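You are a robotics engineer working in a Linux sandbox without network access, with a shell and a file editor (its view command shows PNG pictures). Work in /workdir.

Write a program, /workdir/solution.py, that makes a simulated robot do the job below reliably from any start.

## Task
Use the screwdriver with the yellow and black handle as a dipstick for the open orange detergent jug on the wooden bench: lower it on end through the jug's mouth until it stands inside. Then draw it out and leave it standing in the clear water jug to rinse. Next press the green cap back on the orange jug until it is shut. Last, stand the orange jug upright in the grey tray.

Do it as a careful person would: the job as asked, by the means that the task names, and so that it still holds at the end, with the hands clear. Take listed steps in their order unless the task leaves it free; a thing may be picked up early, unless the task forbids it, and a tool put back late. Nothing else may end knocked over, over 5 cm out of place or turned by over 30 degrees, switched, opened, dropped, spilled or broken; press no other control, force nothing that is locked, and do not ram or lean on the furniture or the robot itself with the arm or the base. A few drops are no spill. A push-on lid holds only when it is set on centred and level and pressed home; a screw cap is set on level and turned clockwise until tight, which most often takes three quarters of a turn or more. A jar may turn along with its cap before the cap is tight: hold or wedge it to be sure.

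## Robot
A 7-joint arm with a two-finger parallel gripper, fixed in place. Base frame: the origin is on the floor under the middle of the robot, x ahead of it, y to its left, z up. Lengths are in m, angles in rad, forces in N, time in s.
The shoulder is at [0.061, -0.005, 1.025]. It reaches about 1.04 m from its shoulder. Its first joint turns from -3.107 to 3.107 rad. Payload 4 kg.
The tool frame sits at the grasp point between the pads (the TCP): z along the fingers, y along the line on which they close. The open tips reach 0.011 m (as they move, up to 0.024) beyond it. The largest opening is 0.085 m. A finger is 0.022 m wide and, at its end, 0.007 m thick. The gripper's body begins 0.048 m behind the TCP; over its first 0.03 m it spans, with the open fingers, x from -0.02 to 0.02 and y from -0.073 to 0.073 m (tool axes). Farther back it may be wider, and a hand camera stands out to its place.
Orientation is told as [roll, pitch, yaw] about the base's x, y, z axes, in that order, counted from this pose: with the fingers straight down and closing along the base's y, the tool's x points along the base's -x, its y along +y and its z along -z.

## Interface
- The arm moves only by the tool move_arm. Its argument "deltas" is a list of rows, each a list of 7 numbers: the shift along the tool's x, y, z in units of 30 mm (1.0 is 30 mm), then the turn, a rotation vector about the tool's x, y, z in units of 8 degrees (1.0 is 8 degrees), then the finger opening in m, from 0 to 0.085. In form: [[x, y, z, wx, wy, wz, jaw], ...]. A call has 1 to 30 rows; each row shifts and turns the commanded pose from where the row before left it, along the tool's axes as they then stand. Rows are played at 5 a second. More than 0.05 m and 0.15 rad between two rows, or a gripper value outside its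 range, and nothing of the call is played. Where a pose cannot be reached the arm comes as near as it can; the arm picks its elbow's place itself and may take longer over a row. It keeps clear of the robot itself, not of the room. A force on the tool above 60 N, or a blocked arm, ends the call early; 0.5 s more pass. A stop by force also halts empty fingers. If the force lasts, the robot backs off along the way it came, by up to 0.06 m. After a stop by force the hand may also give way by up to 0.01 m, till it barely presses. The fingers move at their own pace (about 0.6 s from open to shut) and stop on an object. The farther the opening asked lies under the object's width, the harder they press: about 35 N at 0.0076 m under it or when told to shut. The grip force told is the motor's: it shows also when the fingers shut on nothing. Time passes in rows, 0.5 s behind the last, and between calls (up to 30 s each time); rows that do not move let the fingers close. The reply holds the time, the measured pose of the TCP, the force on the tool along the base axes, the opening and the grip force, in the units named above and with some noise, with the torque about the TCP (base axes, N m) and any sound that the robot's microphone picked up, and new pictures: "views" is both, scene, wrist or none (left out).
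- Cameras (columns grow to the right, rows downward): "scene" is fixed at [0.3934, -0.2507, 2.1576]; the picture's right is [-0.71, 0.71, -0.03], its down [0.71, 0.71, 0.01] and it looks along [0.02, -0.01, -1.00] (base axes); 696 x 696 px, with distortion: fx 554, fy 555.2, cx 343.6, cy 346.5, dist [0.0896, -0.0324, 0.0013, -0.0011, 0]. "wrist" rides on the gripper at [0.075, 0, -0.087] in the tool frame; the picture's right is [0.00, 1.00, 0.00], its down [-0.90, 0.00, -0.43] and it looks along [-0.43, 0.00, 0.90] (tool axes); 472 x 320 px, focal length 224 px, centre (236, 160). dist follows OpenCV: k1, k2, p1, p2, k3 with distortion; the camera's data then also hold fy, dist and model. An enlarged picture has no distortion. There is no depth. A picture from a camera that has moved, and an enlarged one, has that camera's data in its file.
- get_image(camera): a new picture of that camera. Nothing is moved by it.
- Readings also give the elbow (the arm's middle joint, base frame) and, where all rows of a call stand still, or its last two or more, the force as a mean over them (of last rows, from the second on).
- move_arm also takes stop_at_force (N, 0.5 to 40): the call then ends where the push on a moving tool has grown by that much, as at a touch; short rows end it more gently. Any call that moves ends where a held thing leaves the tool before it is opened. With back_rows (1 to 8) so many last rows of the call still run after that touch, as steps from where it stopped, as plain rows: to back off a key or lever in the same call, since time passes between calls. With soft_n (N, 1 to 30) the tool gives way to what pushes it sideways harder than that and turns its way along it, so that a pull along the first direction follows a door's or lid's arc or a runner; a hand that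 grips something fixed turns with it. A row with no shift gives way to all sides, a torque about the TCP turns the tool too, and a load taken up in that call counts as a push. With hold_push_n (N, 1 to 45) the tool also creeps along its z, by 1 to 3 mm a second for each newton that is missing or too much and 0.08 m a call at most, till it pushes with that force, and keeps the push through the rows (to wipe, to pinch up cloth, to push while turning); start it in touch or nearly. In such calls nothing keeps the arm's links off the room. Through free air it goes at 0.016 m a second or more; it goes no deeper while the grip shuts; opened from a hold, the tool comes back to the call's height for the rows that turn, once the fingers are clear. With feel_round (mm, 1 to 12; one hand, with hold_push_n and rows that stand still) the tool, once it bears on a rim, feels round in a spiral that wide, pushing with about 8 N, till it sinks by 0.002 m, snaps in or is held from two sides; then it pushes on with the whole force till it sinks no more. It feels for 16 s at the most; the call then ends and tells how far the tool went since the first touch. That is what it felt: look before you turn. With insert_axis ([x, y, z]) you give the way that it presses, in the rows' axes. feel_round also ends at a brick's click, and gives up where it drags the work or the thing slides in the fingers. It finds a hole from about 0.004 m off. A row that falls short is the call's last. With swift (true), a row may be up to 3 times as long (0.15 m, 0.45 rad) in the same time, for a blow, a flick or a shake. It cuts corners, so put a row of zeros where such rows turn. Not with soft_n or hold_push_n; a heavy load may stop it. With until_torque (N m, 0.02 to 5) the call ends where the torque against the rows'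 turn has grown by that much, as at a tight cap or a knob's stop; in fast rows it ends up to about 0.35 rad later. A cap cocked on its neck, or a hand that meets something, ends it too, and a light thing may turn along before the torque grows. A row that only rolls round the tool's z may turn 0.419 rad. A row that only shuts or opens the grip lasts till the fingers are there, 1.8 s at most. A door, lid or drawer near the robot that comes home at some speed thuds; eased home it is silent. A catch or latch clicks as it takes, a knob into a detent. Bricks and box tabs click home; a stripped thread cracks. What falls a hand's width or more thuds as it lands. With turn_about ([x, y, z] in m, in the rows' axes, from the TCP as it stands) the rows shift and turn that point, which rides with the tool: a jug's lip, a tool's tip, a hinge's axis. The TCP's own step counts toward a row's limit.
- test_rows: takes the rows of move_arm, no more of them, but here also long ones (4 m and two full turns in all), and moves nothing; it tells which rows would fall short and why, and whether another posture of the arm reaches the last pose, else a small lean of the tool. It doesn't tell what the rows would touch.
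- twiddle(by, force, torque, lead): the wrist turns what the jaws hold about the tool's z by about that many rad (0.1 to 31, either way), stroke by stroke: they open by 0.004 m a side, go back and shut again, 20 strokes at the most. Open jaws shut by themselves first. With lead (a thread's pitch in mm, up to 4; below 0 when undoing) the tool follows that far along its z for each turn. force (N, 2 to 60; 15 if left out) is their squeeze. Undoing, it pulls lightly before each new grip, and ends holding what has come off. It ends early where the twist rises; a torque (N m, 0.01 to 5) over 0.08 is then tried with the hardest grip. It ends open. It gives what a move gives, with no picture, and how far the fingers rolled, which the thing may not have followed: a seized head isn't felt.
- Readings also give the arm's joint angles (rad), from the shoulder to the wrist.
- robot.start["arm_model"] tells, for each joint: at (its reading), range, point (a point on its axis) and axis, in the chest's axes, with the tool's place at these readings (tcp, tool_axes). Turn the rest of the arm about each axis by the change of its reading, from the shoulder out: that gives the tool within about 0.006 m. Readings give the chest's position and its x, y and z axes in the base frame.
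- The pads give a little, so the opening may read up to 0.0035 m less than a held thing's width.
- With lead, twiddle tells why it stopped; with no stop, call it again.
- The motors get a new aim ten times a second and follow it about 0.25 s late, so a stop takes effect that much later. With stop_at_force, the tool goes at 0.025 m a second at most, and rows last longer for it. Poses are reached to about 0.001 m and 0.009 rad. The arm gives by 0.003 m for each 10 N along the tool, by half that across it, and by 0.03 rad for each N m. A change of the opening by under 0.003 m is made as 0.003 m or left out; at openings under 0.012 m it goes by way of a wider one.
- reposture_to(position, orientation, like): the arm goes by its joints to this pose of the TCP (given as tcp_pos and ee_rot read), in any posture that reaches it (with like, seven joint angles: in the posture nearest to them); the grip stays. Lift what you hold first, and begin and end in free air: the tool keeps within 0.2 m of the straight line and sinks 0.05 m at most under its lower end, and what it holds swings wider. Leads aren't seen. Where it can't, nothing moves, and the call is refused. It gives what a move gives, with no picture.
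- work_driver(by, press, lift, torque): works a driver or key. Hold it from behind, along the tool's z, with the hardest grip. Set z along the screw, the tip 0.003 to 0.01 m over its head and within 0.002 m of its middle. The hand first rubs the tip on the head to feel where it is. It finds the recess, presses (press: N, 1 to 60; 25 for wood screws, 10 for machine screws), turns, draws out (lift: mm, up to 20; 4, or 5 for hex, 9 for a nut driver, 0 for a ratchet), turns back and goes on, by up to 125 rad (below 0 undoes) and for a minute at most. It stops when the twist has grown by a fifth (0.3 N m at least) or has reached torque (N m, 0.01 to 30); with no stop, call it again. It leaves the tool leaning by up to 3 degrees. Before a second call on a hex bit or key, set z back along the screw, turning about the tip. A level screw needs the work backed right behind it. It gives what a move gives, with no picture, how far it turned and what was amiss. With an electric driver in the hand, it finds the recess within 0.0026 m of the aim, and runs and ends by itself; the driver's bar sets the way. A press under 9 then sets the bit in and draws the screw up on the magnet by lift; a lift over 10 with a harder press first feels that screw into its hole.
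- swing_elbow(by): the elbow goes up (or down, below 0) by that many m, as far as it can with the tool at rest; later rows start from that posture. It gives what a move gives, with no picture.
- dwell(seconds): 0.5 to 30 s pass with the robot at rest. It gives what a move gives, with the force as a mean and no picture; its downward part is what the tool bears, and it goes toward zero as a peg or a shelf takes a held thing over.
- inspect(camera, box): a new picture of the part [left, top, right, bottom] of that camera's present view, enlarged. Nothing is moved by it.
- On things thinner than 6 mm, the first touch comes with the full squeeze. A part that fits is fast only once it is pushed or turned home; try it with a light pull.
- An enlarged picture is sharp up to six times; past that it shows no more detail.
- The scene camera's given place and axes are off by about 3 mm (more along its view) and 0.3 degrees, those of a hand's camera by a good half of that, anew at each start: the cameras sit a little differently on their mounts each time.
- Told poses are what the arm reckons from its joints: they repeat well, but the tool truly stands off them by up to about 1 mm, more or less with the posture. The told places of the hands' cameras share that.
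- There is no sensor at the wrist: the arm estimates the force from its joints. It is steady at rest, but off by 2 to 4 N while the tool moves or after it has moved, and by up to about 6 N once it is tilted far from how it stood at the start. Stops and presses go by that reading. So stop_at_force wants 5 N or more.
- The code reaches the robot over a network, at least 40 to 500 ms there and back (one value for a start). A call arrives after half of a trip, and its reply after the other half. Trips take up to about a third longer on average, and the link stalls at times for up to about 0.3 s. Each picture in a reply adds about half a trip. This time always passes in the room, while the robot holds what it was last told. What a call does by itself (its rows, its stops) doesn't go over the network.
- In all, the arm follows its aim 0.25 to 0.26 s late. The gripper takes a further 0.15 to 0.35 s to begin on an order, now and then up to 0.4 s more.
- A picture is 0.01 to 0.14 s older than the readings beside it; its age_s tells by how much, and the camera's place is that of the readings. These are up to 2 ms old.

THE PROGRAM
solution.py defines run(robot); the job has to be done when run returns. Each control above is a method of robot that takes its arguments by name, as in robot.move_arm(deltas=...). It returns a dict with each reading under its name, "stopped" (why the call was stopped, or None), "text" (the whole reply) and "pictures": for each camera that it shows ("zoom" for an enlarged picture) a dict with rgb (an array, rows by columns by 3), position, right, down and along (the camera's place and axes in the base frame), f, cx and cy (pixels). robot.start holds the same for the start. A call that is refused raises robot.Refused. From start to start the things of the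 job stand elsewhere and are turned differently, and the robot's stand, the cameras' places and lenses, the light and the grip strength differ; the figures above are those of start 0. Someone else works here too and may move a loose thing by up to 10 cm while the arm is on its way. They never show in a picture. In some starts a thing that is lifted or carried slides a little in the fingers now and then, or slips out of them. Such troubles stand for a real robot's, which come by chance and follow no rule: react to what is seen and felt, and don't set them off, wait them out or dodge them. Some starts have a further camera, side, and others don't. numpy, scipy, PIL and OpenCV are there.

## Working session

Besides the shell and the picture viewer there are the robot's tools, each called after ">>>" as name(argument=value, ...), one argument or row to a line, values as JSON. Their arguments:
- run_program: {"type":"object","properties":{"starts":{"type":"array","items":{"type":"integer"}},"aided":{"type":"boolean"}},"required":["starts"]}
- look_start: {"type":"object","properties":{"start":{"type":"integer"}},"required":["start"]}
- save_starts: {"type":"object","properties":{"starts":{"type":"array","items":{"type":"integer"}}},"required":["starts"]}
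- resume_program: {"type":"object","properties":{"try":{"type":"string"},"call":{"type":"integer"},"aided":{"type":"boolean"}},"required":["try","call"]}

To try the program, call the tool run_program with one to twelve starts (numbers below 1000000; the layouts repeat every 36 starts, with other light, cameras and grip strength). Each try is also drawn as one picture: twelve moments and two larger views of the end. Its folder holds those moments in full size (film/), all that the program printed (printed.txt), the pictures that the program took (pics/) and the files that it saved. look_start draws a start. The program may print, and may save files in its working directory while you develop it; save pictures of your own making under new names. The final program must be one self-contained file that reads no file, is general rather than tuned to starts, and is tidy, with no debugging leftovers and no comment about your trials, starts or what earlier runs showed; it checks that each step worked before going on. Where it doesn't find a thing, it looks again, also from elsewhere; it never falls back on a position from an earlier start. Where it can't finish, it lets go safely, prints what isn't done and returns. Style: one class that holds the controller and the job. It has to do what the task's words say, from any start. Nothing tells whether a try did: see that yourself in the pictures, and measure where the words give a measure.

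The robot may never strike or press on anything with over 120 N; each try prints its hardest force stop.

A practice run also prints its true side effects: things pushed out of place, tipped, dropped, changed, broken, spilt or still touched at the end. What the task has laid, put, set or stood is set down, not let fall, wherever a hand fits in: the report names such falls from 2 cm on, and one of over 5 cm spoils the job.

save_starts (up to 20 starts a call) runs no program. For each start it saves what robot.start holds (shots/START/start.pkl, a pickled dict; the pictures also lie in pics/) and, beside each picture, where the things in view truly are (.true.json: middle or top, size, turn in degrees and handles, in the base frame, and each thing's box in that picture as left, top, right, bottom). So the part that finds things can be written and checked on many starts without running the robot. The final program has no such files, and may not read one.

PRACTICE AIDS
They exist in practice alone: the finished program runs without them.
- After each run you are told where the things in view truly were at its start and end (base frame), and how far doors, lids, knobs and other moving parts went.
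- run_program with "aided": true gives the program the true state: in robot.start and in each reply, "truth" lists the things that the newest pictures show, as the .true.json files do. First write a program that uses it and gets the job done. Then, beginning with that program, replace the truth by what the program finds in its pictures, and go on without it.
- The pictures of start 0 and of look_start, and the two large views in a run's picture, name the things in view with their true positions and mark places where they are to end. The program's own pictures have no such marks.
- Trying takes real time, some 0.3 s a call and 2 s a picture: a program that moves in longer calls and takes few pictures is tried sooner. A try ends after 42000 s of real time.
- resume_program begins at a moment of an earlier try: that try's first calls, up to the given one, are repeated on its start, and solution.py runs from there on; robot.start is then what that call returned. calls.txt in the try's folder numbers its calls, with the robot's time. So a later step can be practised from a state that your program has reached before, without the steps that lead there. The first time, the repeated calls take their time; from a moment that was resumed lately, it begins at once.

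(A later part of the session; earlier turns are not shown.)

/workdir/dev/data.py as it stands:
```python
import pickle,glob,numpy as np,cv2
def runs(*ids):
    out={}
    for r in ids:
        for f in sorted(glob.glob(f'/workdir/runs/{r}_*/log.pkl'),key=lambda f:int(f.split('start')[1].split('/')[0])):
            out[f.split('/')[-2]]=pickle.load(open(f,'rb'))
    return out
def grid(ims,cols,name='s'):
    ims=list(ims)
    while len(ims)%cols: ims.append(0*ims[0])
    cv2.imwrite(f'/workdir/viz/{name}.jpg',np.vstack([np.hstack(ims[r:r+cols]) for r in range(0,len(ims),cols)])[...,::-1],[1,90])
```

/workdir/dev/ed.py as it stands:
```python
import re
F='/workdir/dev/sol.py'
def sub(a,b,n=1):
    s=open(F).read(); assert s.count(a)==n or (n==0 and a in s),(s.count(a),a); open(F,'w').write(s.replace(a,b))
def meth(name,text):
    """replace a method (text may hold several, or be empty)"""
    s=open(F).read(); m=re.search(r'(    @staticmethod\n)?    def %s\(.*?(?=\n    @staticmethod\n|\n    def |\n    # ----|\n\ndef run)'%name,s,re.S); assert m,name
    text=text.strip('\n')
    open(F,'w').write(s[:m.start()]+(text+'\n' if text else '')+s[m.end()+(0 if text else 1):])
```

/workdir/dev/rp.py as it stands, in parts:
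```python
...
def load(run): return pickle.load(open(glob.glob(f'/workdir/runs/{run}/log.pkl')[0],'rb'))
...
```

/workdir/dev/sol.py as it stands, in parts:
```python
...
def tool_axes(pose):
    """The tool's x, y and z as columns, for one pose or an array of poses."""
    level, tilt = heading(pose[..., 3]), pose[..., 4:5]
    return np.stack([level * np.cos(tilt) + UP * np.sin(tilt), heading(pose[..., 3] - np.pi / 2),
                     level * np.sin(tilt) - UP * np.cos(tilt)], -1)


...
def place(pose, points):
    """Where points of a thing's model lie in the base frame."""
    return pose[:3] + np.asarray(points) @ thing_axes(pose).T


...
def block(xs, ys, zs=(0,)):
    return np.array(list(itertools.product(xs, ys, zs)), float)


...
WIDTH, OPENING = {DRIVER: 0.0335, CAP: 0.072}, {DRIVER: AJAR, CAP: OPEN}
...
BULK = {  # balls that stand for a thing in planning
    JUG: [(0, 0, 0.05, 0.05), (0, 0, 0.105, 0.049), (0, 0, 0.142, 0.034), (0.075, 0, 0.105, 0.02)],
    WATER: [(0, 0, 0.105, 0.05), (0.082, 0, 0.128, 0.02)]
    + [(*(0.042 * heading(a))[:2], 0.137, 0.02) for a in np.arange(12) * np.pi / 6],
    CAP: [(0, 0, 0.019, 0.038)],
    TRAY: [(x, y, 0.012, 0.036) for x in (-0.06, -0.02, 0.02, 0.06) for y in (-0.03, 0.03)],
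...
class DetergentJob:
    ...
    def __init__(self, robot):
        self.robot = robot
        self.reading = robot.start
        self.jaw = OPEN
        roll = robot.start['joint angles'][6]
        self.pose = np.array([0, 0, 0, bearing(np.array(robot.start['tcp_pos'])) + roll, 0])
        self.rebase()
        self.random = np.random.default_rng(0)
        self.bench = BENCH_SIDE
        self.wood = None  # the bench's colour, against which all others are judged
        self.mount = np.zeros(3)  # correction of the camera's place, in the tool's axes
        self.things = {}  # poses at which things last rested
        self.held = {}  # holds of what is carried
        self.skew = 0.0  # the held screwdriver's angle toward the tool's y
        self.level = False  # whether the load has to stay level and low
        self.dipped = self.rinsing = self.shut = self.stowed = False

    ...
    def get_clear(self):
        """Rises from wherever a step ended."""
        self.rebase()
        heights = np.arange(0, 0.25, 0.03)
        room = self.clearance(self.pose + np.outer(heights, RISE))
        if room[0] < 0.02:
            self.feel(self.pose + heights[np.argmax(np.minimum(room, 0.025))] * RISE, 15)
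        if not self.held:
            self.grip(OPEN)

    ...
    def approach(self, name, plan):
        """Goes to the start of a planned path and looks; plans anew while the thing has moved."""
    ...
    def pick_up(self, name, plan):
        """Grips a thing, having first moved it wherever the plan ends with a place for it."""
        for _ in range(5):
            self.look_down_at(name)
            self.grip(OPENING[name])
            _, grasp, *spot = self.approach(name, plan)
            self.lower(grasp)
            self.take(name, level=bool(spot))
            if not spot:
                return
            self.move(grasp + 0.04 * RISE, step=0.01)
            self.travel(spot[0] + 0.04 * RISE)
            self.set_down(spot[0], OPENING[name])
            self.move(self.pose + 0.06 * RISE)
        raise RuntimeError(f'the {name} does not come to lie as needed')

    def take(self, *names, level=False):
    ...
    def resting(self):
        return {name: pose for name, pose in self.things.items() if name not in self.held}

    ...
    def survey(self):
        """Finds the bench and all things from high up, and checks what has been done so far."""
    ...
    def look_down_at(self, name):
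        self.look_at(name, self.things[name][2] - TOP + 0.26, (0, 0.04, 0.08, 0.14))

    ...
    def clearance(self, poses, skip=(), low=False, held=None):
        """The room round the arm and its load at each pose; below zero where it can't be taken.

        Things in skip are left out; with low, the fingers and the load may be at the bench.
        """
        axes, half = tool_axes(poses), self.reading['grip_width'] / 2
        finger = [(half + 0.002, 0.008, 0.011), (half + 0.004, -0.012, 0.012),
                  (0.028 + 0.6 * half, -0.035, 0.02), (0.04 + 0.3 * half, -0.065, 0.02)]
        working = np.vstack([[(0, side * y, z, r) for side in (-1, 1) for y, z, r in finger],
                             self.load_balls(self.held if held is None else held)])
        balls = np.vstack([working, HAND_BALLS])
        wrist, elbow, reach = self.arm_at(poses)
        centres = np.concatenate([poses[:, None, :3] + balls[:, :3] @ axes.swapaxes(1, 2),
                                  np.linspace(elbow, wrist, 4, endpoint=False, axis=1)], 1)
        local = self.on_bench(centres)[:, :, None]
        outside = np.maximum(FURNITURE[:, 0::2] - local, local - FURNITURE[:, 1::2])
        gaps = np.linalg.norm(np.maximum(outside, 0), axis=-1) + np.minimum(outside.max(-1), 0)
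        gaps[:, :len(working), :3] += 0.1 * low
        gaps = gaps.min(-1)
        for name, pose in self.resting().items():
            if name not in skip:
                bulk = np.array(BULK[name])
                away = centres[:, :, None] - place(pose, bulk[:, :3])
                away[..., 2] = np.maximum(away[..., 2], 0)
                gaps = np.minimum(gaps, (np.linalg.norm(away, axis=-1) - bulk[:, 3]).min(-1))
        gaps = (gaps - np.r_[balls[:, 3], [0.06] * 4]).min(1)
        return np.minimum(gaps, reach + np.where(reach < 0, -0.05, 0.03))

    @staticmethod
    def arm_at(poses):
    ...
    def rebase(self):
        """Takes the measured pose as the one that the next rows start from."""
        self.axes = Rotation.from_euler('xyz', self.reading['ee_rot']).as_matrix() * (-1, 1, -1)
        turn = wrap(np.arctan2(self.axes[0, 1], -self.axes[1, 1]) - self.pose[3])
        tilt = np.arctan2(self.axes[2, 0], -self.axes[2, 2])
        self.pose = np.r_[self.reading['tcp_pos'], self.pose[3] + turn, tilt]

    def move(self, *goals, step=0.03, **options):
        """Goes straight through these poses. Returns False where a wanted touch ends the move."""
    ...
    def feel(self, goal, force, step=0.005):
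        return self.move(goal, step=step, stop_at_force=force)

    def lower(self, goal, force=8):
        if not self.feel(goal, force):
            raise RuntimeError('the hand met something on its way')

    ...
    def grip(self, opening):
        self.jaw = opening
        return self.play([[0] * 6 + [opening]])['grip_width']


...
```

```bash
cd /workdir; python - <<'E'
import json,glob,numpy as np
print([(int(f[-14:-11]),np.round(json.load(open(f))['position'],2).tolist()) for f in sorted(glob.glob(f'/workdir/runs/035_start117/pics/*_wrist.json'))])
E
```

```text
[(0, [0.18, -0.28, 1.32]), (4, [0.51, -0.13, 1.38]), (6, [0.32, -0.32, 1.38]), (10, [0.13, -0.51, 1.38]), (13, [0.26, -0.42, 1.16]), (17, [0.08, -0.35, 1.01]), (28, [0.48, -0.09, 1.38]), (31, [0.29, -0.28, 1.38]), (37, [0.09, -0.47, 1.38]), (40, [0.26, -0.42, 1.16]), (44, [0.08, -0.34, 1.01]), (49, [0.08, -0.34, 0.99]), (56, [0.3, -0.35, 1.29]), (59, [0.34, -0.29, 1.36]), (70, [0.31, -0.27, 1.23]), (73, [0.31, -0.28, 1.23]), (82, [0.34, -0.28, 1.36]), (91, [0.48, -0.09, 1.38]), (93, [0.29, -0.28, 1.38]), (95, [0.1, -0.47, 1.38]), (99, [0.43, -0.55, 1.16]), (103, [0.47, -0.59, 1.08]), (110, [0.48, -0.09, 1.38]), (114, [0.29, -0.28, 1.38]), (117, [0.09, -0.47, 1.38]), (121, [0.43, -0.55, 1.16]), (124, [0.47, -0.59, 1.08]), (134, [0.48, -0.09, 1.38]), (138, [0.29, -0.28, 1.38]), (141, [0.1, -0.47, 1.38]), (145, [0.43, -0.55, 1.15]), (148, [0.47, -0.59, 1.08]), (158, [0.48, -0.09, 1.38]), (162, [0.29, -0.28, 1.38]), (165, [0.1, -0.47, 1.38]), (168, [0.43, -0.55, 1.16]), (172, [0.47, -0.59, 1.08]), (179, [0.48, -0.09, 1.38]), (182, [0.29, -0.28, 1.38]), (185, [0.09, -0.47, 1.38]), (189, [0.43, -0.55, 1.15]), (192, [0.47, -0.59, 1.08])]
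```

View /workdir/runs/035_start117/film.png

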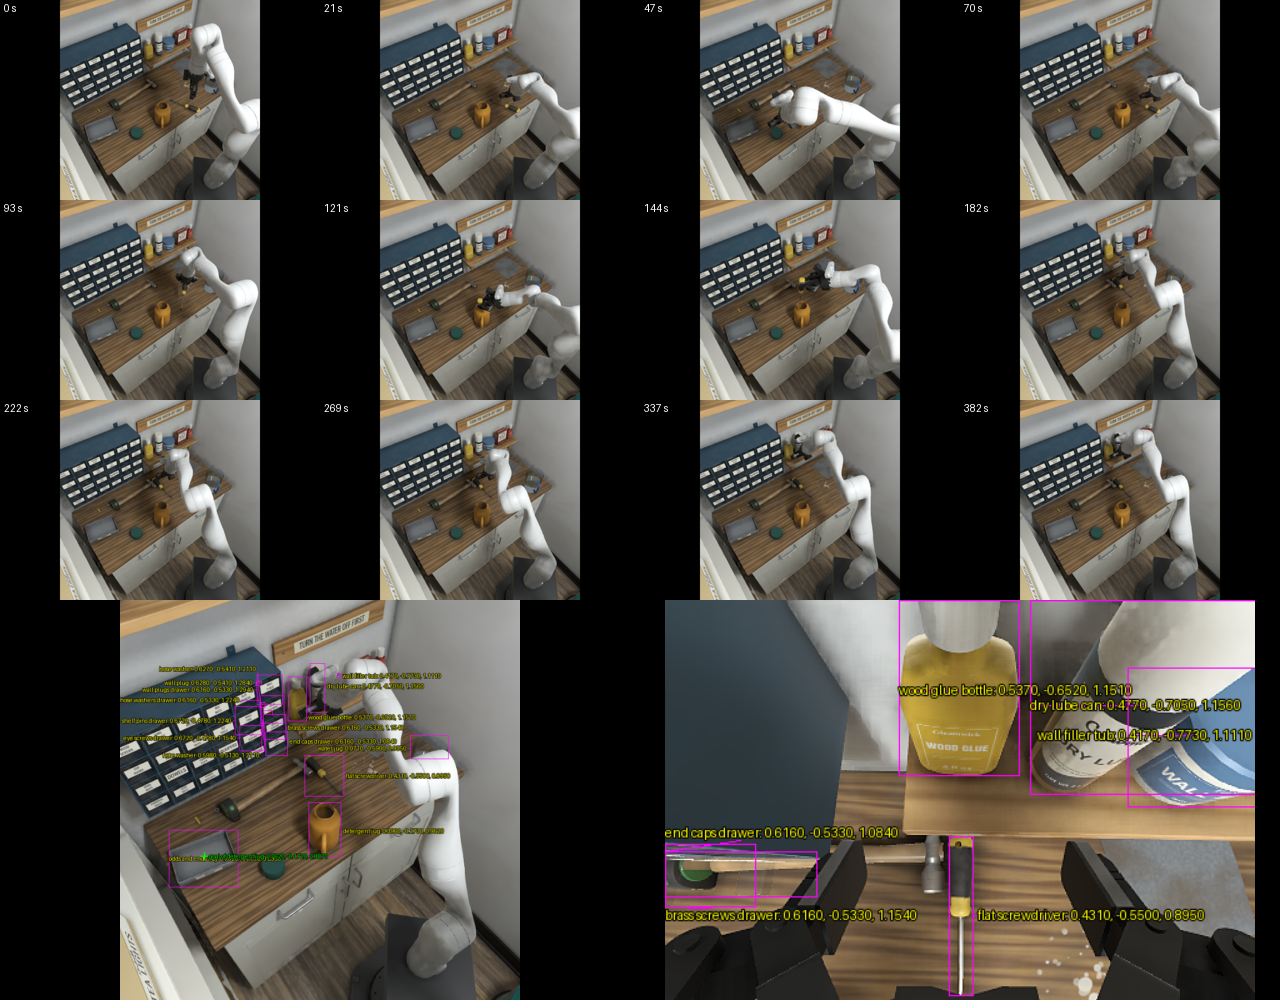

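```bash
cd /workdir/dev; python - <<'E'
from ed import *
sub('''        self.skew = 0.0  # the held''','''        self.bumps = []  # balls where a finger may have met an unknown thing
        self.skew = 0.0  # the held''')
sub('''        """Rises from wherever a step ended."""
        self.rebase()
''','''        """Rises from wherever a step ended."""
        self.rebase()
        self.bumps = []
''')
sub('''        for _ in range(5):
            self.look_down_at(name)
            self.grip(OPENING[name])
            _, grasp, *spot = self.approach(name, plan)
            self.lower(grasp)
            self.take(name, level=bool(spot))
''','''        for _ in range(7):
            self.look_down_at(name)
            self.grip(OPENING[name])
            above, grasp, *spot = self.approach(name, plan)
            if not self.feel(grasp, 8):
                print(f'Trouble: the fingers met something beside the {name}')
                tips = block([0], (-self.jaw / 2, self.jaw / 2), [0.012]) @ tool_axes(self.pose).T
                self.bumps += [(*(self.pose[:3] + tip), 0.012) for tip in tips]
                self.move(above, step=0.015)
                continue
            self.bumps = []
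            self.take(name, level=bool(spot))
''')
sub('''        gaps = gaps.min(-1)
        for name, pose in self.resting().items():
            if name not in skip:
                bulk = np.array(BULK[name])
                away = centres[:, :, None] - place(pose, bulk[:, :3])
                away[..., 2] = np.maximum(away[..., 2], 0)
                gaps = np.minimum(gaps, (np.linalg.norm(away, axis=-1) - bulk[:, 3]).min(-1))
''','''        gaps = gaps.min(-1)
        obstacles = [np.array(self.bumps)] if self.bumps else []
        for name, pose in self.resting().items():
            if name not in skip:
                bulk = np.array(BULK[name])
                obstacles.append(np.c_[place(pose, bulk[:, :3]), bulk[:, 3]])
        for bulk in obstacles:
            away = centres[:, :, None] - bulk[:, :3]
            away[..., 2] = np.maximum(away[..., 2], 0)
            gaps = np.minimum(gaps, (np.linalg.norm(away, axis=-1) - bulk[:, 3]).min(-1))
''')
E
awk 'length>100' sol.py
cat > x9.py <<'E'
"""resume with empty hands; the steps in x9.json count as done"""
from dbg import *
import dbg,json
class X(Dbg):
    def run(s):
        for k in json.load(open('/workdir/dev/x9.json')): setattr(s,k,True)
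        s.survey(); super().run()
def run(robot): dbg.run(robot,X)
E
echo '["dipped"]' > x9.json; printf "import sys; sys.path.insert(0,'/workdir/dev')\nfrom x9 import run\n" > ../solution.py
sed -n 66,84p ../runs/035_start117/calls.txt | tr '\n' ';'
```

```text
66 154.7 s move_arm;67 158.4 s move_arm;68 162.6 s reposture_to;69 163.4 s move_arm;70 166.0 s move_arm;71 166.8 s move_arm;72 170.1 s move_arm;73 171.6 s move_arm;74 177.8 s move_arm;75 179.5 s swing_elbow;76 180.3 s move_arm;77 181.8 s move_arm;78 184.6 s move_arm;79 185.4 s move_arm;80 188.4 s move_arm;81 195.0 s move_arm;82 199.2 s move_arm;83 200.6 s move_arm;84 204.8 s move_arm;
```

>>> resume_program(
  try="035_start117",
  call=69,
  aided=true,
)

```text
start 117: the program ran to its end; ended at 410 s after 119 calls; force stops 0; side effects: none; picture: runs/036_start117/film.png
truly, at the start (base frame, m): flat screwdriver middle [0.257, -0.42, 0.895], turned -19.0 degrees; detergent jug middle [0.394, -0.273, 0.962], turned 97.0 degrees; water jug middle [0.071, -0.59, 0.955], turned 107.0 degrees; odds and ends tray middle [0.762, -0.172, 0.895], turned -146.0 degrees; hose washer middle [0.598, -0.513, 1.211], turned -139.0 degrees; flat washer middle [0.651, -0.461, 1.28], turned -144.0 degrees; hose washers drawer middle [0.616, -0.533, 1.224], slid to 0.0 (shut 0.0, open 0.105); wall plugs drawer middle [0.616, -0.533, 1.294], slid to -0.0 (shut 0.0, open 0.105)
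truly, at the end (base frame, m): flat screwdriver middle [0.066, -0.63, 0.988], turned 59.0 degrees; detergent jug middle [0.756, -0.156, 0.966], turned 73.0 degrees; water jug middle [0.071, -0.59, 0.955], turned 108.0 degrees; odds and ends tray middle [0.762, -0.172, 0.895], turned -146.0 degrees
truly, parts that move: hose washers drawer slides from 0 (shut) to 105 (open) mm: 0 at the start, 0 to 0 on the way, 0 at the end; wall plugs drawer slides from 0 (shut) to 105 (open) mm: -0 at the start, -0 to -0 on the way, -0 at the end; machine bolts drawer slides from 0 (shut) to 105 (open) mm: 0 at the start, 0 to 0 on the way, 0 at the end; wire nuts drawer slides from 0 (shut) to 105 (open) mm: 0 at the start, 0 to 0 on the way, 0 at the end; hex nuts drawer slides from 0 (shut) to 105 (open) mm: 0 at the start, 0 to 0 on the way, 0 at the end; tap seals drawer slides from 0 (shut) to 105 (open) mm: 0 at the start, 0 to 0 on the way, 0 at the end; long screws drawer slides from 0 (shut) to 105 (open) mm: 0 at the start, 0 to 0 on the way, 0 at the end; felt pads drawer slides from 0 (shut) to 105 (open) mm: -0 at the start, -0 to -0 on the way, -0 at the end
205 Trouble: the fingers met something beside the screwdriver
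```

```bash
cd /workdir; cp dev/sol.py dev/sol_v8.py; printf "import sys; sys.path.insert(0,'/workdir/dev')\nfrom x5 import run\n" > solution.py
```

```text
(no output)
```

>>> run_program(
  starts=[200,201,202,203,204,205,206,207,208,209],
  aided=true,
)

```text
start 200: the program ran to its end; ended at 302 s after 133 calls; force stops 0; side effects: none; picture: runs/037_start200/film.png
truly, at the start (base frame, m): flat screwdriver middle [0.228, -0.412, 0.895], turned -135.0 degrees; detergent jug middle [0.325, -0.478, 0.962], turned -47.0 degrees; water jug middle [0.062, -0.597, 0.955], turned 51.0 degrees; odds and ends tray middle [0.665, -0.035, 0.895], turned -57.0 degrees; detergent jug cap middle [0.483, -0.172, 0.899], turned 135.0 degrees; hose washers drawer middle [0.652, -0.498, 1.224], slid to 0.0 (shut 0.0, open 0.105)
truly, at the end (base frame, m): flat screwdriver middle [0.125, -0.621, 0.893], turned 90.0 degrees; detergent jug middle [0.325, -0.478, 0.962], turned -47.0 degrees; water jug middle [0.061, -0.597, 0.955], turned 51.0 degrees; odds and ends tray middle [0.665, -0.035, 0.895], turned -57.0 degrees; gray shop rag middle [0.298, -0.767, 0.881], its own corners [[0.275, -0.641, 0.883], [0.174, -0.786, 0.881], [0.319, -0.888, 0.881], [0.42, -0.743, 0.881]], 100% lying open; sandpaper drawer middle [0.267, -0.55, 0.75], slid to 0.0 (shut 0.0, open 0.32); wall filler tub middle [0.452, -0.738, 1.111], turned -136.0 degrees; hammer middle [0.553, -0.483, 0.896], turned -132.0 degrees; dry lube can middle [0.513, -0.67, 1.156], turned -144.0 degrees
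truly, parts that move: hose washers drawer slides from 0 (shut) to 105 (open) mm: 0 at the start, 0 to 0 on the way, 0 at the end; tap seals drawer slides from 0 (shut) to 105 (open) mm: 0 at the start, 0 to 0 on the way, 0 at the end; wire nuts drawer slides from 0 (shut) to 105 (open) mm: 0 at the start, 0 to 0 on the way, 0 at the end; flat washers drawer slides from 0 (shut) to 105 (open) mm: 0 at the start, 0 to 0 on the way, 0 at the end; shelf pins drawer slides from 0 (shut) to 105 (open) mm: 0 at the start, 0 to 0 on the way, 0 at the end; bumpers drawer slides from 0 (shut) to 105 (open) mm: -0 at the start, -0 to -0 on the way, -0 at the end; cable clips drawer slides from 0 (shut) to 105 (open) mm: -0 at the start, -0 to -0 on the way, -0 at the end; eye screws drawer slides from 0 (shut) to 105 (open) mm: 0 at the start, 0 to 0 on the way, 0 at the end
drop dip at [ 0.128 -0.015  0.07 ]
43 Trouble: the screwdriver slipped from the fingers
drop rinse at [ 0.074 -0.303  0.299]
143 Trouble: the screwdriver slipped from the fingers
173 Trouble: no room to take the screwdriver
207 Trouble: no room to take the screwdriver
238 Trouble: no room to take the screwdriver
270 Trouble: no room to take the screwdriver
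301 Trouble: no room to take the screwdriver
302 Not done: standing the screwdriver in the water jug
302 Not done: pressing the cap shut
302 Not done: standing the orange jug in the tray

start 201: the program ran to its end; ended at 428 s after 171 calls; force stops 0; side effects: none; picture: runs/037_start201/film.png
truly, at the start (base frame, m): flat screwdriver middle [0.405, -0.568, 0.895], turned -65.0 degrees; detergent jug middle [0.526, -0.465, 0.962], turned 127.0 degrees; water jug middle [0.162, -0.711, 0.955], turned -166.0 degrees; odds and ends tray middle [0.748, -0.252, 0.895], turned -64.0 degrees
truly, at the end (base frame, m): flat screwdriver middle [0.228, -0.631, 0.985], turned 50.0 degrees; detergent jug middle [0.527, -0.465, 0.962], turned 127.0 degrees; water jug middle [0.161, -0.712, 0.955], turned -166.0 degrees; odds and ends tray middle [0.748, -0.252, 0.895], turned -64.0 degrees; sandpaper drawer middle [0.302, -0.656, 0.75], slid to 0.0 (shut 0.0, open 0.32); gray shop rag middle [0.333, -0.873, 0.881], its own corners [[0.31, -0.747, 0.883], [0.209, -0.892, 0.881], [0.354, -0.994, 0.881], [0.455, -0.849, 0.881]], 100% lying open; wall filler tub middle [0.488, -0.844, 1.111], turned -136.0 degrees; hammer middle [0.64, -0.591, 0.896], turned -132.0 degrees; dry lube can middle [0.548, -0.776, 1.156], turned -144.0 degrees; picture hooks box middle [0.41, -0.92, 1.126], turned -134.0 degrees; wood glue bottle middle [0.608, -0.723, 1.151], turned -137.0 degrees; thread seal bottle middle [0.349, -0.981, 1.131], turned -132.0 degrees; end cap middle [0.666, -0.587, 1.079], turned -141.0 degrees
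truly, parts that move: end caps drawer slides from 0 (shut) to 105 (open) mm: 0 at the start, 0 to 0 on the way, 0 at the end; brass screws drawer slides from 0 (shut) to 105 (open) mm: 0 at the start, 0 to 0 on the way, 0 at the end; sandpaper drawer slides from 0 (shut) to 320 (open) mm: 0 at the start, 0 to 0 on the way, 0 at the end; driver drawer slides from 0 (shut) to 320 (open) mm: 0 at the start, 0 to 0 on the way, 0 at the end; spacers drawer slides from 0 (shut) to 105 (open) mm: -0 at the start, -0 to -0 on the way, -0 at the end; machine bolts drawer slides from 0 (shut) to 105 (open) mm: 0 at the start, 0 to 0 on the way, 0 at the end; wire nuts drawer slides from 0 (shut) to 105 (open) mm: 0 at the start, 0 to 0 on the way, 0 at the end; hex nuts drawer slides from 0 (shut) to 105 (open) mm: 0 at the start, 0 to 0 on the way, 0 at the end
drop dip at [ 0.129 -0.103  0.107]
68 Trouble: the screwdriver slipped from the fingers
drop rinse at [ 0.116 -0.293  0.352]
205 Trouble: the screwdriver slipped from the fingers
237 Trouble: the screwdriver is not seen where it was
284 Trouble: the screwdriver is not seen where it was
331 Trouble: the screwdriver is not seen where it was
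378 Trouble: the screwdriver is not seen where it was
427 Trouble: the screwdriver is not seen where it was
428 Not done: standing the screwdriver in the water jug
428 Not done: pressing the cap shut
428 Not done: standing the orange jug in the tray

start 202: the program ran to its end; ended at 502 s after 235 calls; force stops 0; side effects: none; picture: runs/037_start202/film.png
truly, at the start (base frame, m): flat screwdriver middle [0.342, -0.534, 0.895], turned -81.0 degrees; detergent jug middle [0.589, -0.391, 0.962], turned -132.0 degrees; water jug middle [0.161, -0.666, 0.955], turned 162.0 degrees; odds and ends tray middle [0.769, -0.179, 0.895], turned -76.0 degrees
truly, at the end (base frame, m): flat screwdriver middle [0.172, -0.702, 0.987], turned 65.0 degrees; detergent jug middle [0.589, -0.391, 0.962], turned -132.0 degrees; water jug middle [0.161, -0.666, 0.955], turned 163.0 degrees; odds and ends tray middle [0.769, -0.179, 0.895], turned -76.0 degrees; felt pad middle [0.889, -0.364, 1.211], turned -132.0 degrees; wire nut middle [0.834, -0.419, 1.219], turned -140.0 degrees; dowel middle [0.888, -0.365, 1.144], turned -127.0 degrees; long screw middle [0.888, -0.365, 1.284], turned -143.0 degrees; machine bolt middle [0.834, -0.419, 1.286], turned -134.0 degrees; tap seal middle [0.777, -0.476, 1.211], turned -139.0 degrees; wing nut middle [0.942, -0.311, 1.145], turned -133.0 degrees; felt pads drawer middle [0.908, -0.383, 1.224], slid to -0.0 (shut 0.0, open 0.105); bumper middle [0.779, -0.474, 1.141], turned -127.0 degrees; wire nuts drawer middle [0.853, -0.438, 1.224], slid to 0.0 (shut 0.0, open 0.105); hex nut middle [0.781, -0.472, 1.283], turned -142.0 degrees; fender washer middle [0.832, -0.421, 1.07], turned -130.0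 degrees
truly, parts that move: sandpaper drawer slides from 0 (shut) to 320 (open) mm: 0 at the start, 0 to 0 on the way, 0 at the end; end caps drawer slides from 0 (shut) to 105 (open) mm: 0 at the start, 0 to 0 on the way, 0 at the end; brass screws drawer slides from 0 (shut) to 105 (open) mm: 0 at the start, 0 to 0 on the way, 0 at the end; hose washers drawer slides from 0 (shut) to 105 (open) mm: 0 at the start, 0 to 0 on the way, 0 at the end; driver drawer slides from 0 (shut) to 320 (open) mm: 0 at the start, 0 to 0 on the way, 0 at the end; spacers drawer slides from 0 (shut) to 105 (open) mm: -0 at the start, -0 to -0 on the way, -0 at the end; eye screws drawer slides from 0 (shut) to 105 (open) mm: 0 at the start, 0 to 0 on the way, 0 at the end; machine bolts drawer slides from 0 (shut) to 105 (open) mm: 0 at the start, 0 to 0 on the way, 0 at the end
drop dip at [ 0.115 -0.027  0.133]
42 Trouble: the screwdriver slipped from the fingers
drop rinse at [ 0.143 -0.121  0.29 ]
137 Trouble: the screwdriver slipped from the fingers
171 Trouble: the fingers met something beside the screwdriver
188 Trouble: the screwdriver slipped from the fingers
220 Trouble: the fingers met something beside the screwdriver
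drop cap at [0.193 0.16  0.219]
319 Trouble: the cap slipped from the fingers
349 Trouble: not seen: cap
385 Trouble: not seen: cap
420 Trouble: not seen: cap
459 Trouble: not seen: cap
493 Trouble: not seen: cap
502 Not done: pressing the cap shut
502 Not done: standing the orange jug in the tray

start 203: the program ran to its end; ended at 432 s after 200 calls; force stops 0; side effects: jug/cap tipped; picture: runs/037_start203/film.png
truly, at the start (base frame, m): flat screwdriver middle [0.312, -0.477, 0.895], turned -172.0 degrees; detergent jug middle [0.555, -0.419, 0.962], turned 44.0 degrees; water jug middle [0.127, -0.616, 0.955], turned 57.0 degrees; odds and ends tray middle [0.689, -0.105, 0.895], turned 74.0 degrees; detergent jug cap middle [0.544, -0.234, 0.899], turned 135.0 degrees
truly, at the end (base frame, m): flat screwdriver middle [0.106, -0.654, 0.988], turned 62.0 degrees; detergent jug middle [0.555, -0.419, 0.962], turned 44.0 degrees; water jug middle [0.127, -0.616, 0.955], turned 57.0 degrees; odds and ends tray middle [0.689, -0.105, 0.895], turned 74.0 degrees; detergent jug cap middle [0.526, -0.315, 0.916], turned 102.0 degrees; bumper middle [0.743, -0.439, 1.141], turned -127.0 degrees; spacers drawer middle [0.707, -0.513, 1.084], slid to -0.0 (shut 0.0, open 0.105); tape measure middle [0.729, -0.417, 0.913], turned 135.0 degrees; large plugs drawer middle [0.762, -0.458, 1.084], slid to 0.0 (shut 0.0, open 0.105); fender washer middle [0.797, -0.385, 1.07], turned -130.0 degrees; end caps drawer middle [0.652, -0.568, 1.084], slid to 0.0 (shut 0.0, open 0.105); eye screws drawer middle [0.707, -0.513, 1.154], slid to 0.0 (shut 0.0, open 0.105); tap seal middle [0.741, -0.441, 1.211], turned -139.0 degrees; bumpers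 drawer middle [0.762, -0.458, 1.154], slid to -0.0 (shut 0.0, open 0.105); hose washer middle [0.634, -0.549, 1.211], turned -139.0 degrees; brass screws drawer middle [0.652, -0.568, 1.154], slid to 0.0 (shut 0.0, open 0.105)
truly, parts that move: machine bolts drawer slides from 0 (shut) to 105 (open) mm: 0 at the start, 0 to 0 on the way, 0 at the end; wire nuts drawer slides from 0 (shut) to 105 (open) mm: 0 at the start, 0 to 0 on the way, 0 at the end; hex nuts drawer slides from 0 (shut) to 105 (open) mm: 0 at the start, 0 to 0 on the way, 0 at the end; tap seals drawer slides from 0 (shut) to 105 (open) mm: 0 at the start, 0 to 0 on the way, 0 at the end; long screws drawer slides from 0 (shut) to 105 (open) mm: 0 at the start, 0 to 0 on the way, 0 at the end; felt pads drawer slides from 0 (shut) to 105 (open) mm: -0 at the start, -0 to -0 on the way, -0 at the end; cable clips drawer slides from 0 (shut) to 105 (open) mm: -0 at the start, -0 to -0 on the way, -0 at the end; wall plugs drawer slides from 0 (shut) to 105 (open) mm: -0 at the start, -0 to -0 on the way, -0 at the end
drop dip at [ 0.155 -0.083  0.142]
79 Trouble: the screwdriver slipped from the fingers
drop rinse at [0.228 0.069 0.38 ]
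191 Trouble: the screwdriver slipped from the fingers
drop cap at [0.134 0.104 0.167]
285 Trouble: the cap slipped from the fingers
311 Trouble: no pose of the arm has room
341 Trouble: no pose of the arm has room
371 Trouble: no pose of the arm has room
402 Trouble: no pose of the arm has room
432 Trouble: no pose of the arm has room
432 Not done: pressing the cap shut
432 Not done: standing the orange jug in the tray

start 204: the program ran to its end; ended at 369 s after 168 calls; force stops 0; side effects: none; picture: runs/037_start204/film.png
truly, at the start (base frame, m): flat screwdriver middle [0.313, -0.529, 0.895], turned -180.0 degrees; detergent jug middle [0.512, -0.489, 0.962], turned -41.0 degrees; water jug middle [0.098, -0.728, 0.955], turned 128.0 degrees; odds and ends tray middle [0.712, -0.264, 0.895], turned -155.0 degrees
truly, at the end (base frame, m): flat screwdriver middle [0.29, -0.77, 0.896], turned 116.0 degrees; detergent jug middle [0.512, -0.489, 0.962], turned -41.0 degrees; water jug middle [0.098, -0.728, 0.955], turned 128.0 degrees; odds and ends tray middle [0.712, -0.264, 0.895], turned -155.0 degrees; gray shop rag middle [0.334, -0.874, 0.881], its own corners [[0.311, -0.747, 0.883], [0.209, -0.892, 0.881], [0.354, -0.995, 0.881], [0.456, -0.85, 0.881]], 100% lying open; picture hooks box middle [0.41, -0.92, 1.126], turned -134.0 degrees; thread seal bottle middle [0.349, -0.981, 1.131], turned -132.0 degrees; wall filler tub middle [0.488, -0.844, 1.111], turned -136.0 degrees; hammer middle [0.585, -0.646, 0.896], turned -132.0 degrees; sandpaper drawer middle [0.302, -0.656, 0.75], slid to 0.0 (shut 0.0, open 0.32); dry lube can middle [0.548, -0.776, 1.156], turned -144.0 degrees; wood glue bottle middle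 [0.608, -0.723, 1.151], turned -137.0 degrees; end cap middle [0.666, -0.587, 1.079], turned -141.0 degrees; end caps drawer middle [0.687, -0.604, 1.084], slid to 0.0 (shut 0.0, open 0.105)
truly, parts that move: sandpaper drawer slides from 0 (shut) to 320 (open) mm: 0 at the start, 0 to 0 on the way, 0 at the end; end caps drawer slides from 0 (shut) to 105 (open) mm: 0 at the start, 0 to 0 on the way, 0 at the end; brass screws drawer slides from 0 (shut) to 105 (open) mm: 0 at the start, 0 to 0 on the way, 0 at the end; machine bolts drawer slides from 0 (shut) to 105 (open) mm: 0 at the start, 0 to 0 on the way, 0 at the end; wall plugs drawer slides from 0 (shut) to 105 (open) mm: -0 at the start, -0 to -0 on the way, -0 at the end; hose washers drawer slides from 0 (shut) to 105 (open) mm: 0 at the start, 0 to 0 on the way, 0 at the end; eye screws drawer slides from 0 (shut) to 105 (open) mm: 0 at the start, 0 to 0 on the way, 0 at the end; flat washers drawer slides from 0 (shut) to 105 (open) mm: 0 at the start, 0 to 0 on the way, 0 at the end
drop dip at [ 0.137 -0.145  0.126]
86 Trouble: the screwdriver slipped from the fingers
drop rinse at [ 0.122 -0.284  0.299]
213 Trouble: the screwdriver slipped from the fingers
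244 Trouble: the screwdriver is not seen where it was
275 Trouble: the screwdriver is not seen where it was
307 Trouble: the screwdriver is not seen where it was
337 Trouble: the screwdriver is not seen where it was
368 Trouble: the screwdriver is not seen where it was
369 Not done: standing the screwdriver in the water jug
369 Not done: pressing the cap shut
369 Not done: standing the orange jug in the tray

start 205: the program ran to its end; ended at 645 s after 274 calls; force stops 0; side effects: none; picture: runs/037_start205/film.png
truly, at the start (base frame, m): flat screwdriver middle [0.489, -0.484, 0.895], turned -144.0 degrees; detergent jug middle [0.446, -0.374, 0.962], turned 35.0 degrees; water jug middle [0.152, -0.663, 0.955], turned -56.0 degrees; odds and ends tray middle [0.708, -0.139, 0.895], turned -80.0 degrees
truly, at the end (base frame, m): flat screwdriver middle [0.127, -0.664, 0.989], turned 64.0 degrees; detergent jug middle [0.712, -0.131, 0.966], turned 83.0 degrees; water jug middle [0.152, -0.663, 0.955], turned -56.0 degrees; odds and ends tray middle [0.708, -0.139, 0.895], turned -80.0 degrees
truly, parts that move: end caps drawer slides from 0 (shut) to 105 (open) mm: 0 at the start, 0 to 0 on the way, 0 at the end; brass screws drawer slides from 0 (shut) to 105 (open) mm: 0 at the start, 0 to 0 on the way, 0 at the end; spacers drawer slides from 0 (shut) to 105 (open) mm: -0 at the start, -0 to -0 on the way, -0 at the end; eye screws drawer slides from 0 (shut) to 105 (open) mm: 0 at the start, 0 to 0 on the way, 0 at the end; driver drawer slides from 0 (shut) to 320 (open) mm: 0 at the start, 0 to 0 on the way, 0 at the end; large plugs drawer slides from 0 (shut) to 105 (open) mm: 0 at the start, 0 to 0 on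 the way, 0 at the end; hose washers drawer slides from 0 (shut) to 105 (open) mm: 0 at the start, 0 to 0 on the way, 0 at the end; machine bolts drawer slides from 0 (shut) to 105 (open) mm: 0 at the start, 0 to 0 on the way, 0 at the end
drop dip at [0.188 0.017 0.167]
73 Trouble: the screwdriver slipped from the fingers
drop rinse at [ 0.129 -0.156  0.323]
241 Trouble: the screwdriver slipped from the fingers
drop cap at [0.08  0.129 0.231]
384 Trouble: the cap slipped from the fingers
drop jug at [0.144 0.255 0.228]
575 Trouble: the cap and the orange jug slipped from the fingers

start 206: the program ran to its end; ended at 637 s after 274 calls; force stops 0; side effects: jug tipped; jug was dropped, not set down; picture: runs/037_start206/film.png
truly, at the start (base frame, m): flat screwdriver middle [0.322, -0.516, 0.895], turned -77.0 degrees; detergent jug middle [0.364, -0.303, 0.962], turned 175.0 degrees; water jug middle [0.11, -0.582, 0.955], turned 93.0 degrees; odds and ends tray middle [0.618, -0.27, 0.895], turned 46.0 degrees; wall plug middle [0.596, -0.515, 1.284], turned -127.0 degrees; detergent jug cap middle [0.499, -0.209, 0.899], turned 135.0 degrees; hose washer middle [0.598, -0.513, 1.211], turned -139.0 degrees; flat washer middle [0.651, -0.461, 1.28], turned -144.0 degrees; brass screw middle [0.597, -0.515, 1.144], turned -128.0 degrees; wall plugs drawer middle [0.616, -0.533, 1.294], slid to -0.0 (shut 0.0, open 0.105); hose washers drawer middle [0.616, -0.533, 1.224], slid to 0.0 (shut 0.0, open 0.105); hex nut middle [0.71, -0.402, 1.283], turned -142.0 degrees; tap seal middle [0.706, -0.406, 1.211], turned -139.0 degrees
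truly, at the end (base frame, m): flat screwdriver middle [0.1, -0.631, 0.987], turned 59.0 degrees; detergent jug middle [0.578, -0.326, 0.943], turned -177.0 degrees; water jug middle [0.11, -0.582, 0.955], turned 93.0 degrees; odds and ends tray middle [0.619, -0.272, 0.895], turned 47.0 degrees; felt pad middle [0.818, -0.293, 1.211], turned -132.0 degrees; wire nut middle [0.763, -0.348, 1.219], turned -140.0 degrees; long screw middle [0.818, -0.294, 1.284], turned -143.0 degrees; machine bolt middle [0.763, -0.348, 1.286], turned -134.0 degrees; tap seal middle [0.706, -0.406, 1.211], turned -139.0 degrees; felt pads drawer middle [0.837, -0.312, 1.224], slid to -0.0 (shut 0.0, open 0.105); wire nuts drawer middle [0.782, -0.368, 1.224], slid to 0.0 (shut 0.0, open 0.105); bumper middle [0.708, -0.404, 1.141], turned -127.0 degrees; hex nut middle [0.71, -0.402, 1.283], turned -142.0 degrees; dowels drawer middle [0.837, -0.312, 1.154], slid to 0.0 (shut 0.0, open 0.105); fender washer middle [0.761, -0.35, 1.07], turned -130.0 degrees; cable clips drawer middle [0.782, -0.368, 1.154], slid to -0.0 (shut 0.0, open 0.105)
truly, parts that move: wall plugs drawer slides from 0 (shut) to 105 (open) mm: -0 at the start, -0 to -0 on the way, -0 at the end; hose washers drawer slides from 0 (shut) to 105 (open) mm: 0 at the start, 0 to 0 on the way, 0 at the end; machine bolts drawer slides from 0 (shut) to 105 (open) mm: 0 at the start, 0 to 0 on the way, 0 at the end; wire nuts drawer slides from 0 (shut) to 105 (open) mm: 0 at the start, 0 to 0 on the way, 0 at the end; hex nuts drawer slides from 0 (shut) to 105 (open) mm: 0 at the start, 0 to 0 on the way, 0 at the end; brass screws drawer slides from 0 (shut) to 105 (open) mm: 0 at the start, 0 to 0 on the way,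 0 at the end; flat washers drawer slides from 0 (shut) to 105 (open) mm: 0 at the start, 0 to 0 on the way, 0 at the end; shelf pins drawer slides from 0 (shut) to 105 (open) mm: 0 at the start, 0 to 0 on the way, 0 at the end
drop dip at [ 0.173 -0.052  0.149]
74 Trouble: the screwdriver slipped from the fingers
drop rinse at [0.074 0.057 0.364]
198 Trouble: the screwdriver slipped from the fingers
drop cap at [0.101 0.201 0.066]
311 Trouble: the cap slipped from the fingers
drop jug at [0.205 0.232 0.227]
424 Trouble: the cap and the orange jug slipped from the fingers
467 Trouble: not seen: orange jug, tray, cap
505 Trouble: not seen: orange jug, tray, cap
548 Trouble: not seen: orange jug, tray, cap
585 Trouble: not seen: orange jug, tray, cap
628 Trouble: not seen: orange jug, tray, cap
637 Not done: standing the orange jug in the tray

start 207: the program ran to its end; ended at 562 s after 245 calls; force stops 0; side effects: none; picture: runs/037_start207/film.png
truly, at the start (base frame, m): flat screwdriver middle [0.332, -0.568, 0.895], turned 140.0 degrees; detergent jug middle [0.522, -0.441, 0.962], turned -135.0 degrees; water jug middle [0.155, -0.679, 0.955], turned 124.0 degrees; odds and ends tray middle [0.742, -0.15, 0.895], turned -88.0 degrees
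truly, at the end (base frame, m): flat screwdriver middle [0.158, -0.724, 0.987], turned 58.0 degrees; detergent jug middle [0.746, -0.157, 0.966], turned -86.0 degrees; water jug middle [0.159, -0.682, 0.955], turned 119.0 degrees; odds and ends tray middle [0.747, -0.148, 0.895], turned -86.0 degrees
truly, parts that move: machine bolts drawer slides from 0 (shut) to 105 (open) mm: 0 at the start, 0 to 0 on the way, 0 at the end; wall plugs drawer slides from 0 (shut) to 105 (open) mm: -0 at the start, -0 to -0 on the way, -0 at the end; hose washers drawer slides from 0 (shut) to 105 (open) mm: 0 at the start, 0 to 0 on the way, 0 at the end; sandpaper drawer slides from 0 (shut) to 320 (open) mm: 0 at the start, 0 to 0 on the way, 0 at the end; end caps drawer slides from 0 (shut) to 105 (open) mm: 0 at the start, 0 to 0 on the way, 0 at the end; brass screws drawer slides from 0 (shut) to 105 (open) mm: 0 at the start, 0 to 0 on the way, 0 at the end; driver drawer slides from 0 (shut) to 320 (open) mm: 0 at the start, 0 to 0 on the way, 0 at the end; spacers drawer slides from 0 (shut) to 105 (open) mm: -0 at the start, -0 to -0 on the way, -0 at the end
drop dip at [ 0.157 -0.111  0.107]
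71 Trouble: the screwdriver slipped from the fingers
149 Trouble: the screwdriver slipped from the fingers
drop rinse at [0.21  0.031 0.37 ]
276 Trouble: the screwdriver slipped from the fingers
drop cap at [0.219 0.077 0.214]
401 Trouble: the cap slipped from the fingers
drop jug at [0.159 0.315 0.227]
475 Trouble: the cap and the orange jug slipped from the fingers

start 208: the program ran to its end; ended at 343 s after 164 calls; force stops 0; side effects: flat screwdriver on the floor; picture: runs/037_start208/film.png
truly, at the start (base frame, m): flat screwdriver middle [0.202, -0.561, 0.895], turned -135.0 degrees; detergent jug middle [0.512, -0.434, 0.962], turned 25.0 degrees; water jug middle [0.063, -0.697, 0.955], turned 140.0 degrees; odds and ends tray middle [0.69, -0.089, 0.895], turned 96.0 degrees; detergent jug cap middle [0.457, -0.321, 0.899], turned 135.0 degrees
truly, at the end (base frame, m): flat screwdriver middle [0.146, -0.229, 0.038], turned 76.0 degrees; detergent jug middle [0.513, -0.434, 0.962], turned 25.0 degrees; water jug middle [0.063, -0.697, 0.955], turned 140.0 degrees; odds and ends tray middle [0.69, -0.089, 0.895], turned 96.0 degrees; detergent jug cap middle [0.456, -0.32, 0.899], turned 135.0 degrees; pillar candle middle [0.822, 0.118, 0.98], turned -45.0 degrees; pillar candle middle [0.896, 0.044, 0.98], turned -45.0 degrees; pillar candle middle [0.748, 0.193, 0.98], turned -45.0 degrees; pillar candle middle [0.971, -0.03, 0.98], turned -45.0 degrees; stray wall plug middle [0.863, -0.339, 0.885], turned 135.0 degrees; stray hex nut middle [0.813, -0.389, 0.884], turned 135.0 degrees
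truly, parts that move: sandpaper drawer slides from 0 (shut) to 320 (open) mm: 0 at the start, 0 to 0 on the way, 0 at the end; wall plugs drawer slides from 0 (shut) to 105 (open) mm: -0 at the start, -0 to -0 on the way, -0 at the end; hose washers drawer slides from 0 (shut) to 105 (open) mm: 0 at the start, 0 to 0 on the way, 0 at the end; brass screws drawer slides from 0 (shut) to 105 (open) mm: 0 at the start, 0 to 0 on the way, 0 at the end; flat washers drawer slides from 0 (shut) to 105 (open) mm: 0 at the start, 0 to 0 on the way, 0 at the end; shelf pins drawer slides from 0 (shut) to 105 (open) mm: 0 at the start, 0 to 0 on the way, 0 at the end; end caps drawer slides from 0 (shut) to 105 (open) mm: 0 at the start, 0 to 0 on the way, 0 at the end; eye screws drawer slides from 0 (shut) to 105 (open) mm: 0 at the start, 0 to 0 on the way, 0 at the end
drop dip at [ 0.18  -0.127  0.163]
40 Trouble: the screwdriver slipped from the fingers
74 Trouble: the fingers met something beside the screwdriver
drop rinse at [ 0.184 -0.061  0.349]
168 Trouble: the screwdriver slipped from the fingers
198 Trouble: not seen: screwdriver
232 Trouble: not seen: screwdriver
267 Trouble: not seen: screwdriver
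302 Trouble: not seen: screwdriver
335 Trouble: not seen: screwdriver
343 Not done: standing the screwdriver in the water jug
343 Not done: pressing the cap shut
343 Not done: standing the orange jug in the tray

start 209: the program ran to its end; ended at 381 s after 161 calls; force stops 0; side effects: none; picture: runs/037_start209/film.png
truly, at the start (base frame, m): flat screwdriver middle [0.424, -0.287, 0.895], turned -165.0 degrees; detergent jug middle [0.485, -0.46, 0.962], turned -141.0 degrees; water jug middle [0.212, -0.655, 0.955], turned -130.0 degrees; odds and ends tray middle [0.688, -0.077, 0.895], turned 132.0 degrees
truly, at the end (base frame, m): flat screwdriver middle [0.498, -0.446, 0.991], turned -112.0 degrees; detergent jug middle [0.485, -0.462, 0.962], turned -142.0 degrees; water jug middle [0.212, -0.655, 0.955], turned -130.0 degrees; odds and ends tray middle [0.688, -0.077, 0.895], turned 132.0 degrees; end cap middle [0.666, -0.516, 1.079], turned -141.0 degrees; brass screw middle [0.667, -0.515, 1.144], turned -128.0 degrees; hose washer middle [0.669, -0.513, 1.211], turned -139.0 degrees; end caps drawer middle [0.687, -0.533, 1.084], slid to 0.0 (shut 0.0, open 0.105); spacer middle [0.724, -0.459, 1.075], turned -127.0 degrees; brass screws drawer middle [0.687, -0.533, 1.154], slid to 0.0 (shut 0.0, open 0.105); eye screw middle [0.725, -0.457, 1.141], turned -144.0 degrees; hammer middle [0.681, -0.478, 0.896], turned -132.0 degrees; hose washers drawer middle [0.687, -0.533, 1.224], slid to 0.0 (shut 0.0, open 0.105); spacers drawer middle [0.742, -0.478, 1.084], slid to -0.0 (shut 0.0, open 0.105); eye screws drawer middle [0.742, -0.478, 1.154], slid to 0.0 (shut 0.0, open 0.105); wall plug middle [0.667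, -0.515, 1.284], turned -127.0 degrees
truly, parts that move: hex nuts drawer slides from 0 (shut) to 105 (open) mm: 0 at the start, 0 to 0 on the way, 0 at the end; tap seals drawer slides from 0 (shut) to 105 (open) mm: 0 at the start, 0 to 0 on the way, 0 at the end; wall plugs drawer slides from 0 (shut) to 105 (open) mm: -0 at the start, -0 to -0 on the way, -0 at the end; hose washers drawer slides from 0 (shut) to 105 (open) mm: 0 at the start, 0 to 0 on the way, 0 at the end; driver drawer slides from 0 (shut) to 320 (open) mm: 0 at the start, 0 to 0 on the way, 0 at the end; end caps drawer slides from 0 (shut) to 105 (open) mm: 0 at the start, 0 to 0 on the way, 0 at the end; spacers drawer slides from 0 (shut) to 105 (open) mm: -0 at the start, -0 to -0 on the way, -0 at the end; brass screws drawer slides from 0 (shut) to 105 (open) mm: 0 at the start, 0 to 0 on the way, 0 at the end
drop dip at [0.178 0.132 0.137]
44 Trouble: the screwdriver slipped from the fingers
drop rinse at [ 0.212 -0.011  0.361]
176 Trouble: the screwdriver slipped from the fingers
215 Trouble: the screwdriver does not stay in one place
252 Trouble: the screwdriver does not stay in one place
294 Trouble: the screwdriver does not stay in one place
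336 Trouble: the screwdriver does not stay in one place
380 Trouble: the screwdriver does not stay in one place
381 Not done: standing the screwdriver in the water jug
381 Not done: pressing the cap shut
381 Not done: standing the orange jug in the tray
```

```bash
cd /workdir
for s in 200 201 204 209; do echo == $s; awk '/TROUBLE/{n++} n==2' runs/037_start$s/log.txt | grep "PIC\|loc screw\|TROUBLE" | cut -c1-130 | grep -v "survey$" | head -12; done; for s in 202 203; do echo == $s; grep "PIC\|loc cap\|TROUBLE" runs/037_start$s/log.txt | grep -A7 "cap slipped" | cut -c1-130; done
```

```text
== 200
143 TROUBLE Trouble: the screwdriver slipped from the fingers
161   loc screwdriver True [ 0.118 -0.726  0.895  4.645  0.   ] moved [ -18 -204 -297] err [-9 -1 -3] -5
172 PIC 20 rinse/stand_driver_in/take_driver/pick_up/look_down_at
172   loc screwdriver True [ 0.124 -0.725  0.895  4.671  0.   ] moved [6 1 0] err [-3  0 -3] -3
== 201
205 TROUBLE Trouble: the screwdriver slipped from the fingers
224   loc screwdriver True [ 0.21  -0.65   1.079  1.163  1.185] moved [ -14    8 -166] err [ 5  7 -4] -162
237 PIC 25 rinse/stand_driver_in/take_driver/draw_driver_from/approach
237   loc screwdriver False [ 0.21  -0.65   1.079  1.163  1.185] moved [0 0 0]
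== 204
213 TROUBLE Trouble: the screwdriver slipped from the fingers
231   loc screwdriver True [ 0.336 -0.86   0.895  5.195  0.   ] moved [ 103 -209 -299] err [-1  3 -1] 1
239 PIC 25 rinse/stand_driver_in/take_driver/pick_up/look_down_at
239   loc screwdriver True [ 0.334 -0.864  0.895  5.187  0.   ] moved [-1 -4  0] err [-2 -1 -1] 1
244 PIC 26 rinse/stand_driver_in/take_driver/pick_up/approach
244   loc screwdriver False [ 0.334 -0.864  0.895  5.187  0.   ] moved [0 0 0]
== 209
176 TROUBLE Trouble: the screwdriver slipped from the fingers
194   loc screwdriver True [ 0.505 -0.435  1.093  1.155  1.442] moved [   4   15 -167] err [ 1 -3 -1] 3
204 PIC 21 rinse/stand_driver_in/take_driver/draw_driver_from/approach
204   loc screwdriver True [ 0.5   -0.436  1.094  2.272  1.476] moved [-6 -1  1] err [-5 -4  0] 67
207 PIC 22 rinse/stand_driver_in/take_driver/draw_driver_from/approach
207   loc screwdriver True [ 0.505 -0.435  1.094  1.081  1.457] moved [5 1 0] err [ 0 -3  0] -2
211 PIC 23 rinse/stand_driver_in/take_driver/draw_driver_from/approach
211   loc screwdriver True [ 0.5   -0.436  1.094  2.162  1.462] moved [-5 -1  0] err [-5 -4  0] 60
215 PIC 24 rinse/stand_driver_in/take_driver/draw_driver_from/approach
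215   loc screwdriver True [ 0.505 -0.436  1.094  1.129  1.455] moved [ 5 -1  0] err [ 0 -4  0] 1
== 202
319 TROUBLE Trouble: the cap slipped from the fingers
328 PIC 41 survey
331 PIC 42 survey
334 PIC 43 survey
334   loc cap False [ 0.606 -0.373  1.075 -0.606  0.   ] moved [0 0 0]
340 PIC 44 survey
343 PIC 45 survey
346 PIC 46 survey
== 203
285 TROUBLE Trouble: the cap slipped from the fingers
292 PIC 31 survey
296 PIC 32 survey
300 PIC 33 survey
300   loc cap True [ 0.511 -0.317  0.916  3.397  1.571] moved [  20   19 -105]
310 PIC 34 shut_jug/take_cap/pick_up/look_down_at
310   loc cap True [ 0.507 -0.317  0.916  3.371  1.571] moved [-3  0  0] err [-19  -2  19] 91
311 TROUBLE Trouble: no pose of the arm has room
```

```bash
cd /workdir/dev; timeout 100 python rp.py 3 037_start200:20 037_start201:24,25 037_start204:26 037_start209:22 037_start203:34 037_start202:41,42,46
```

```text
(no output)
```

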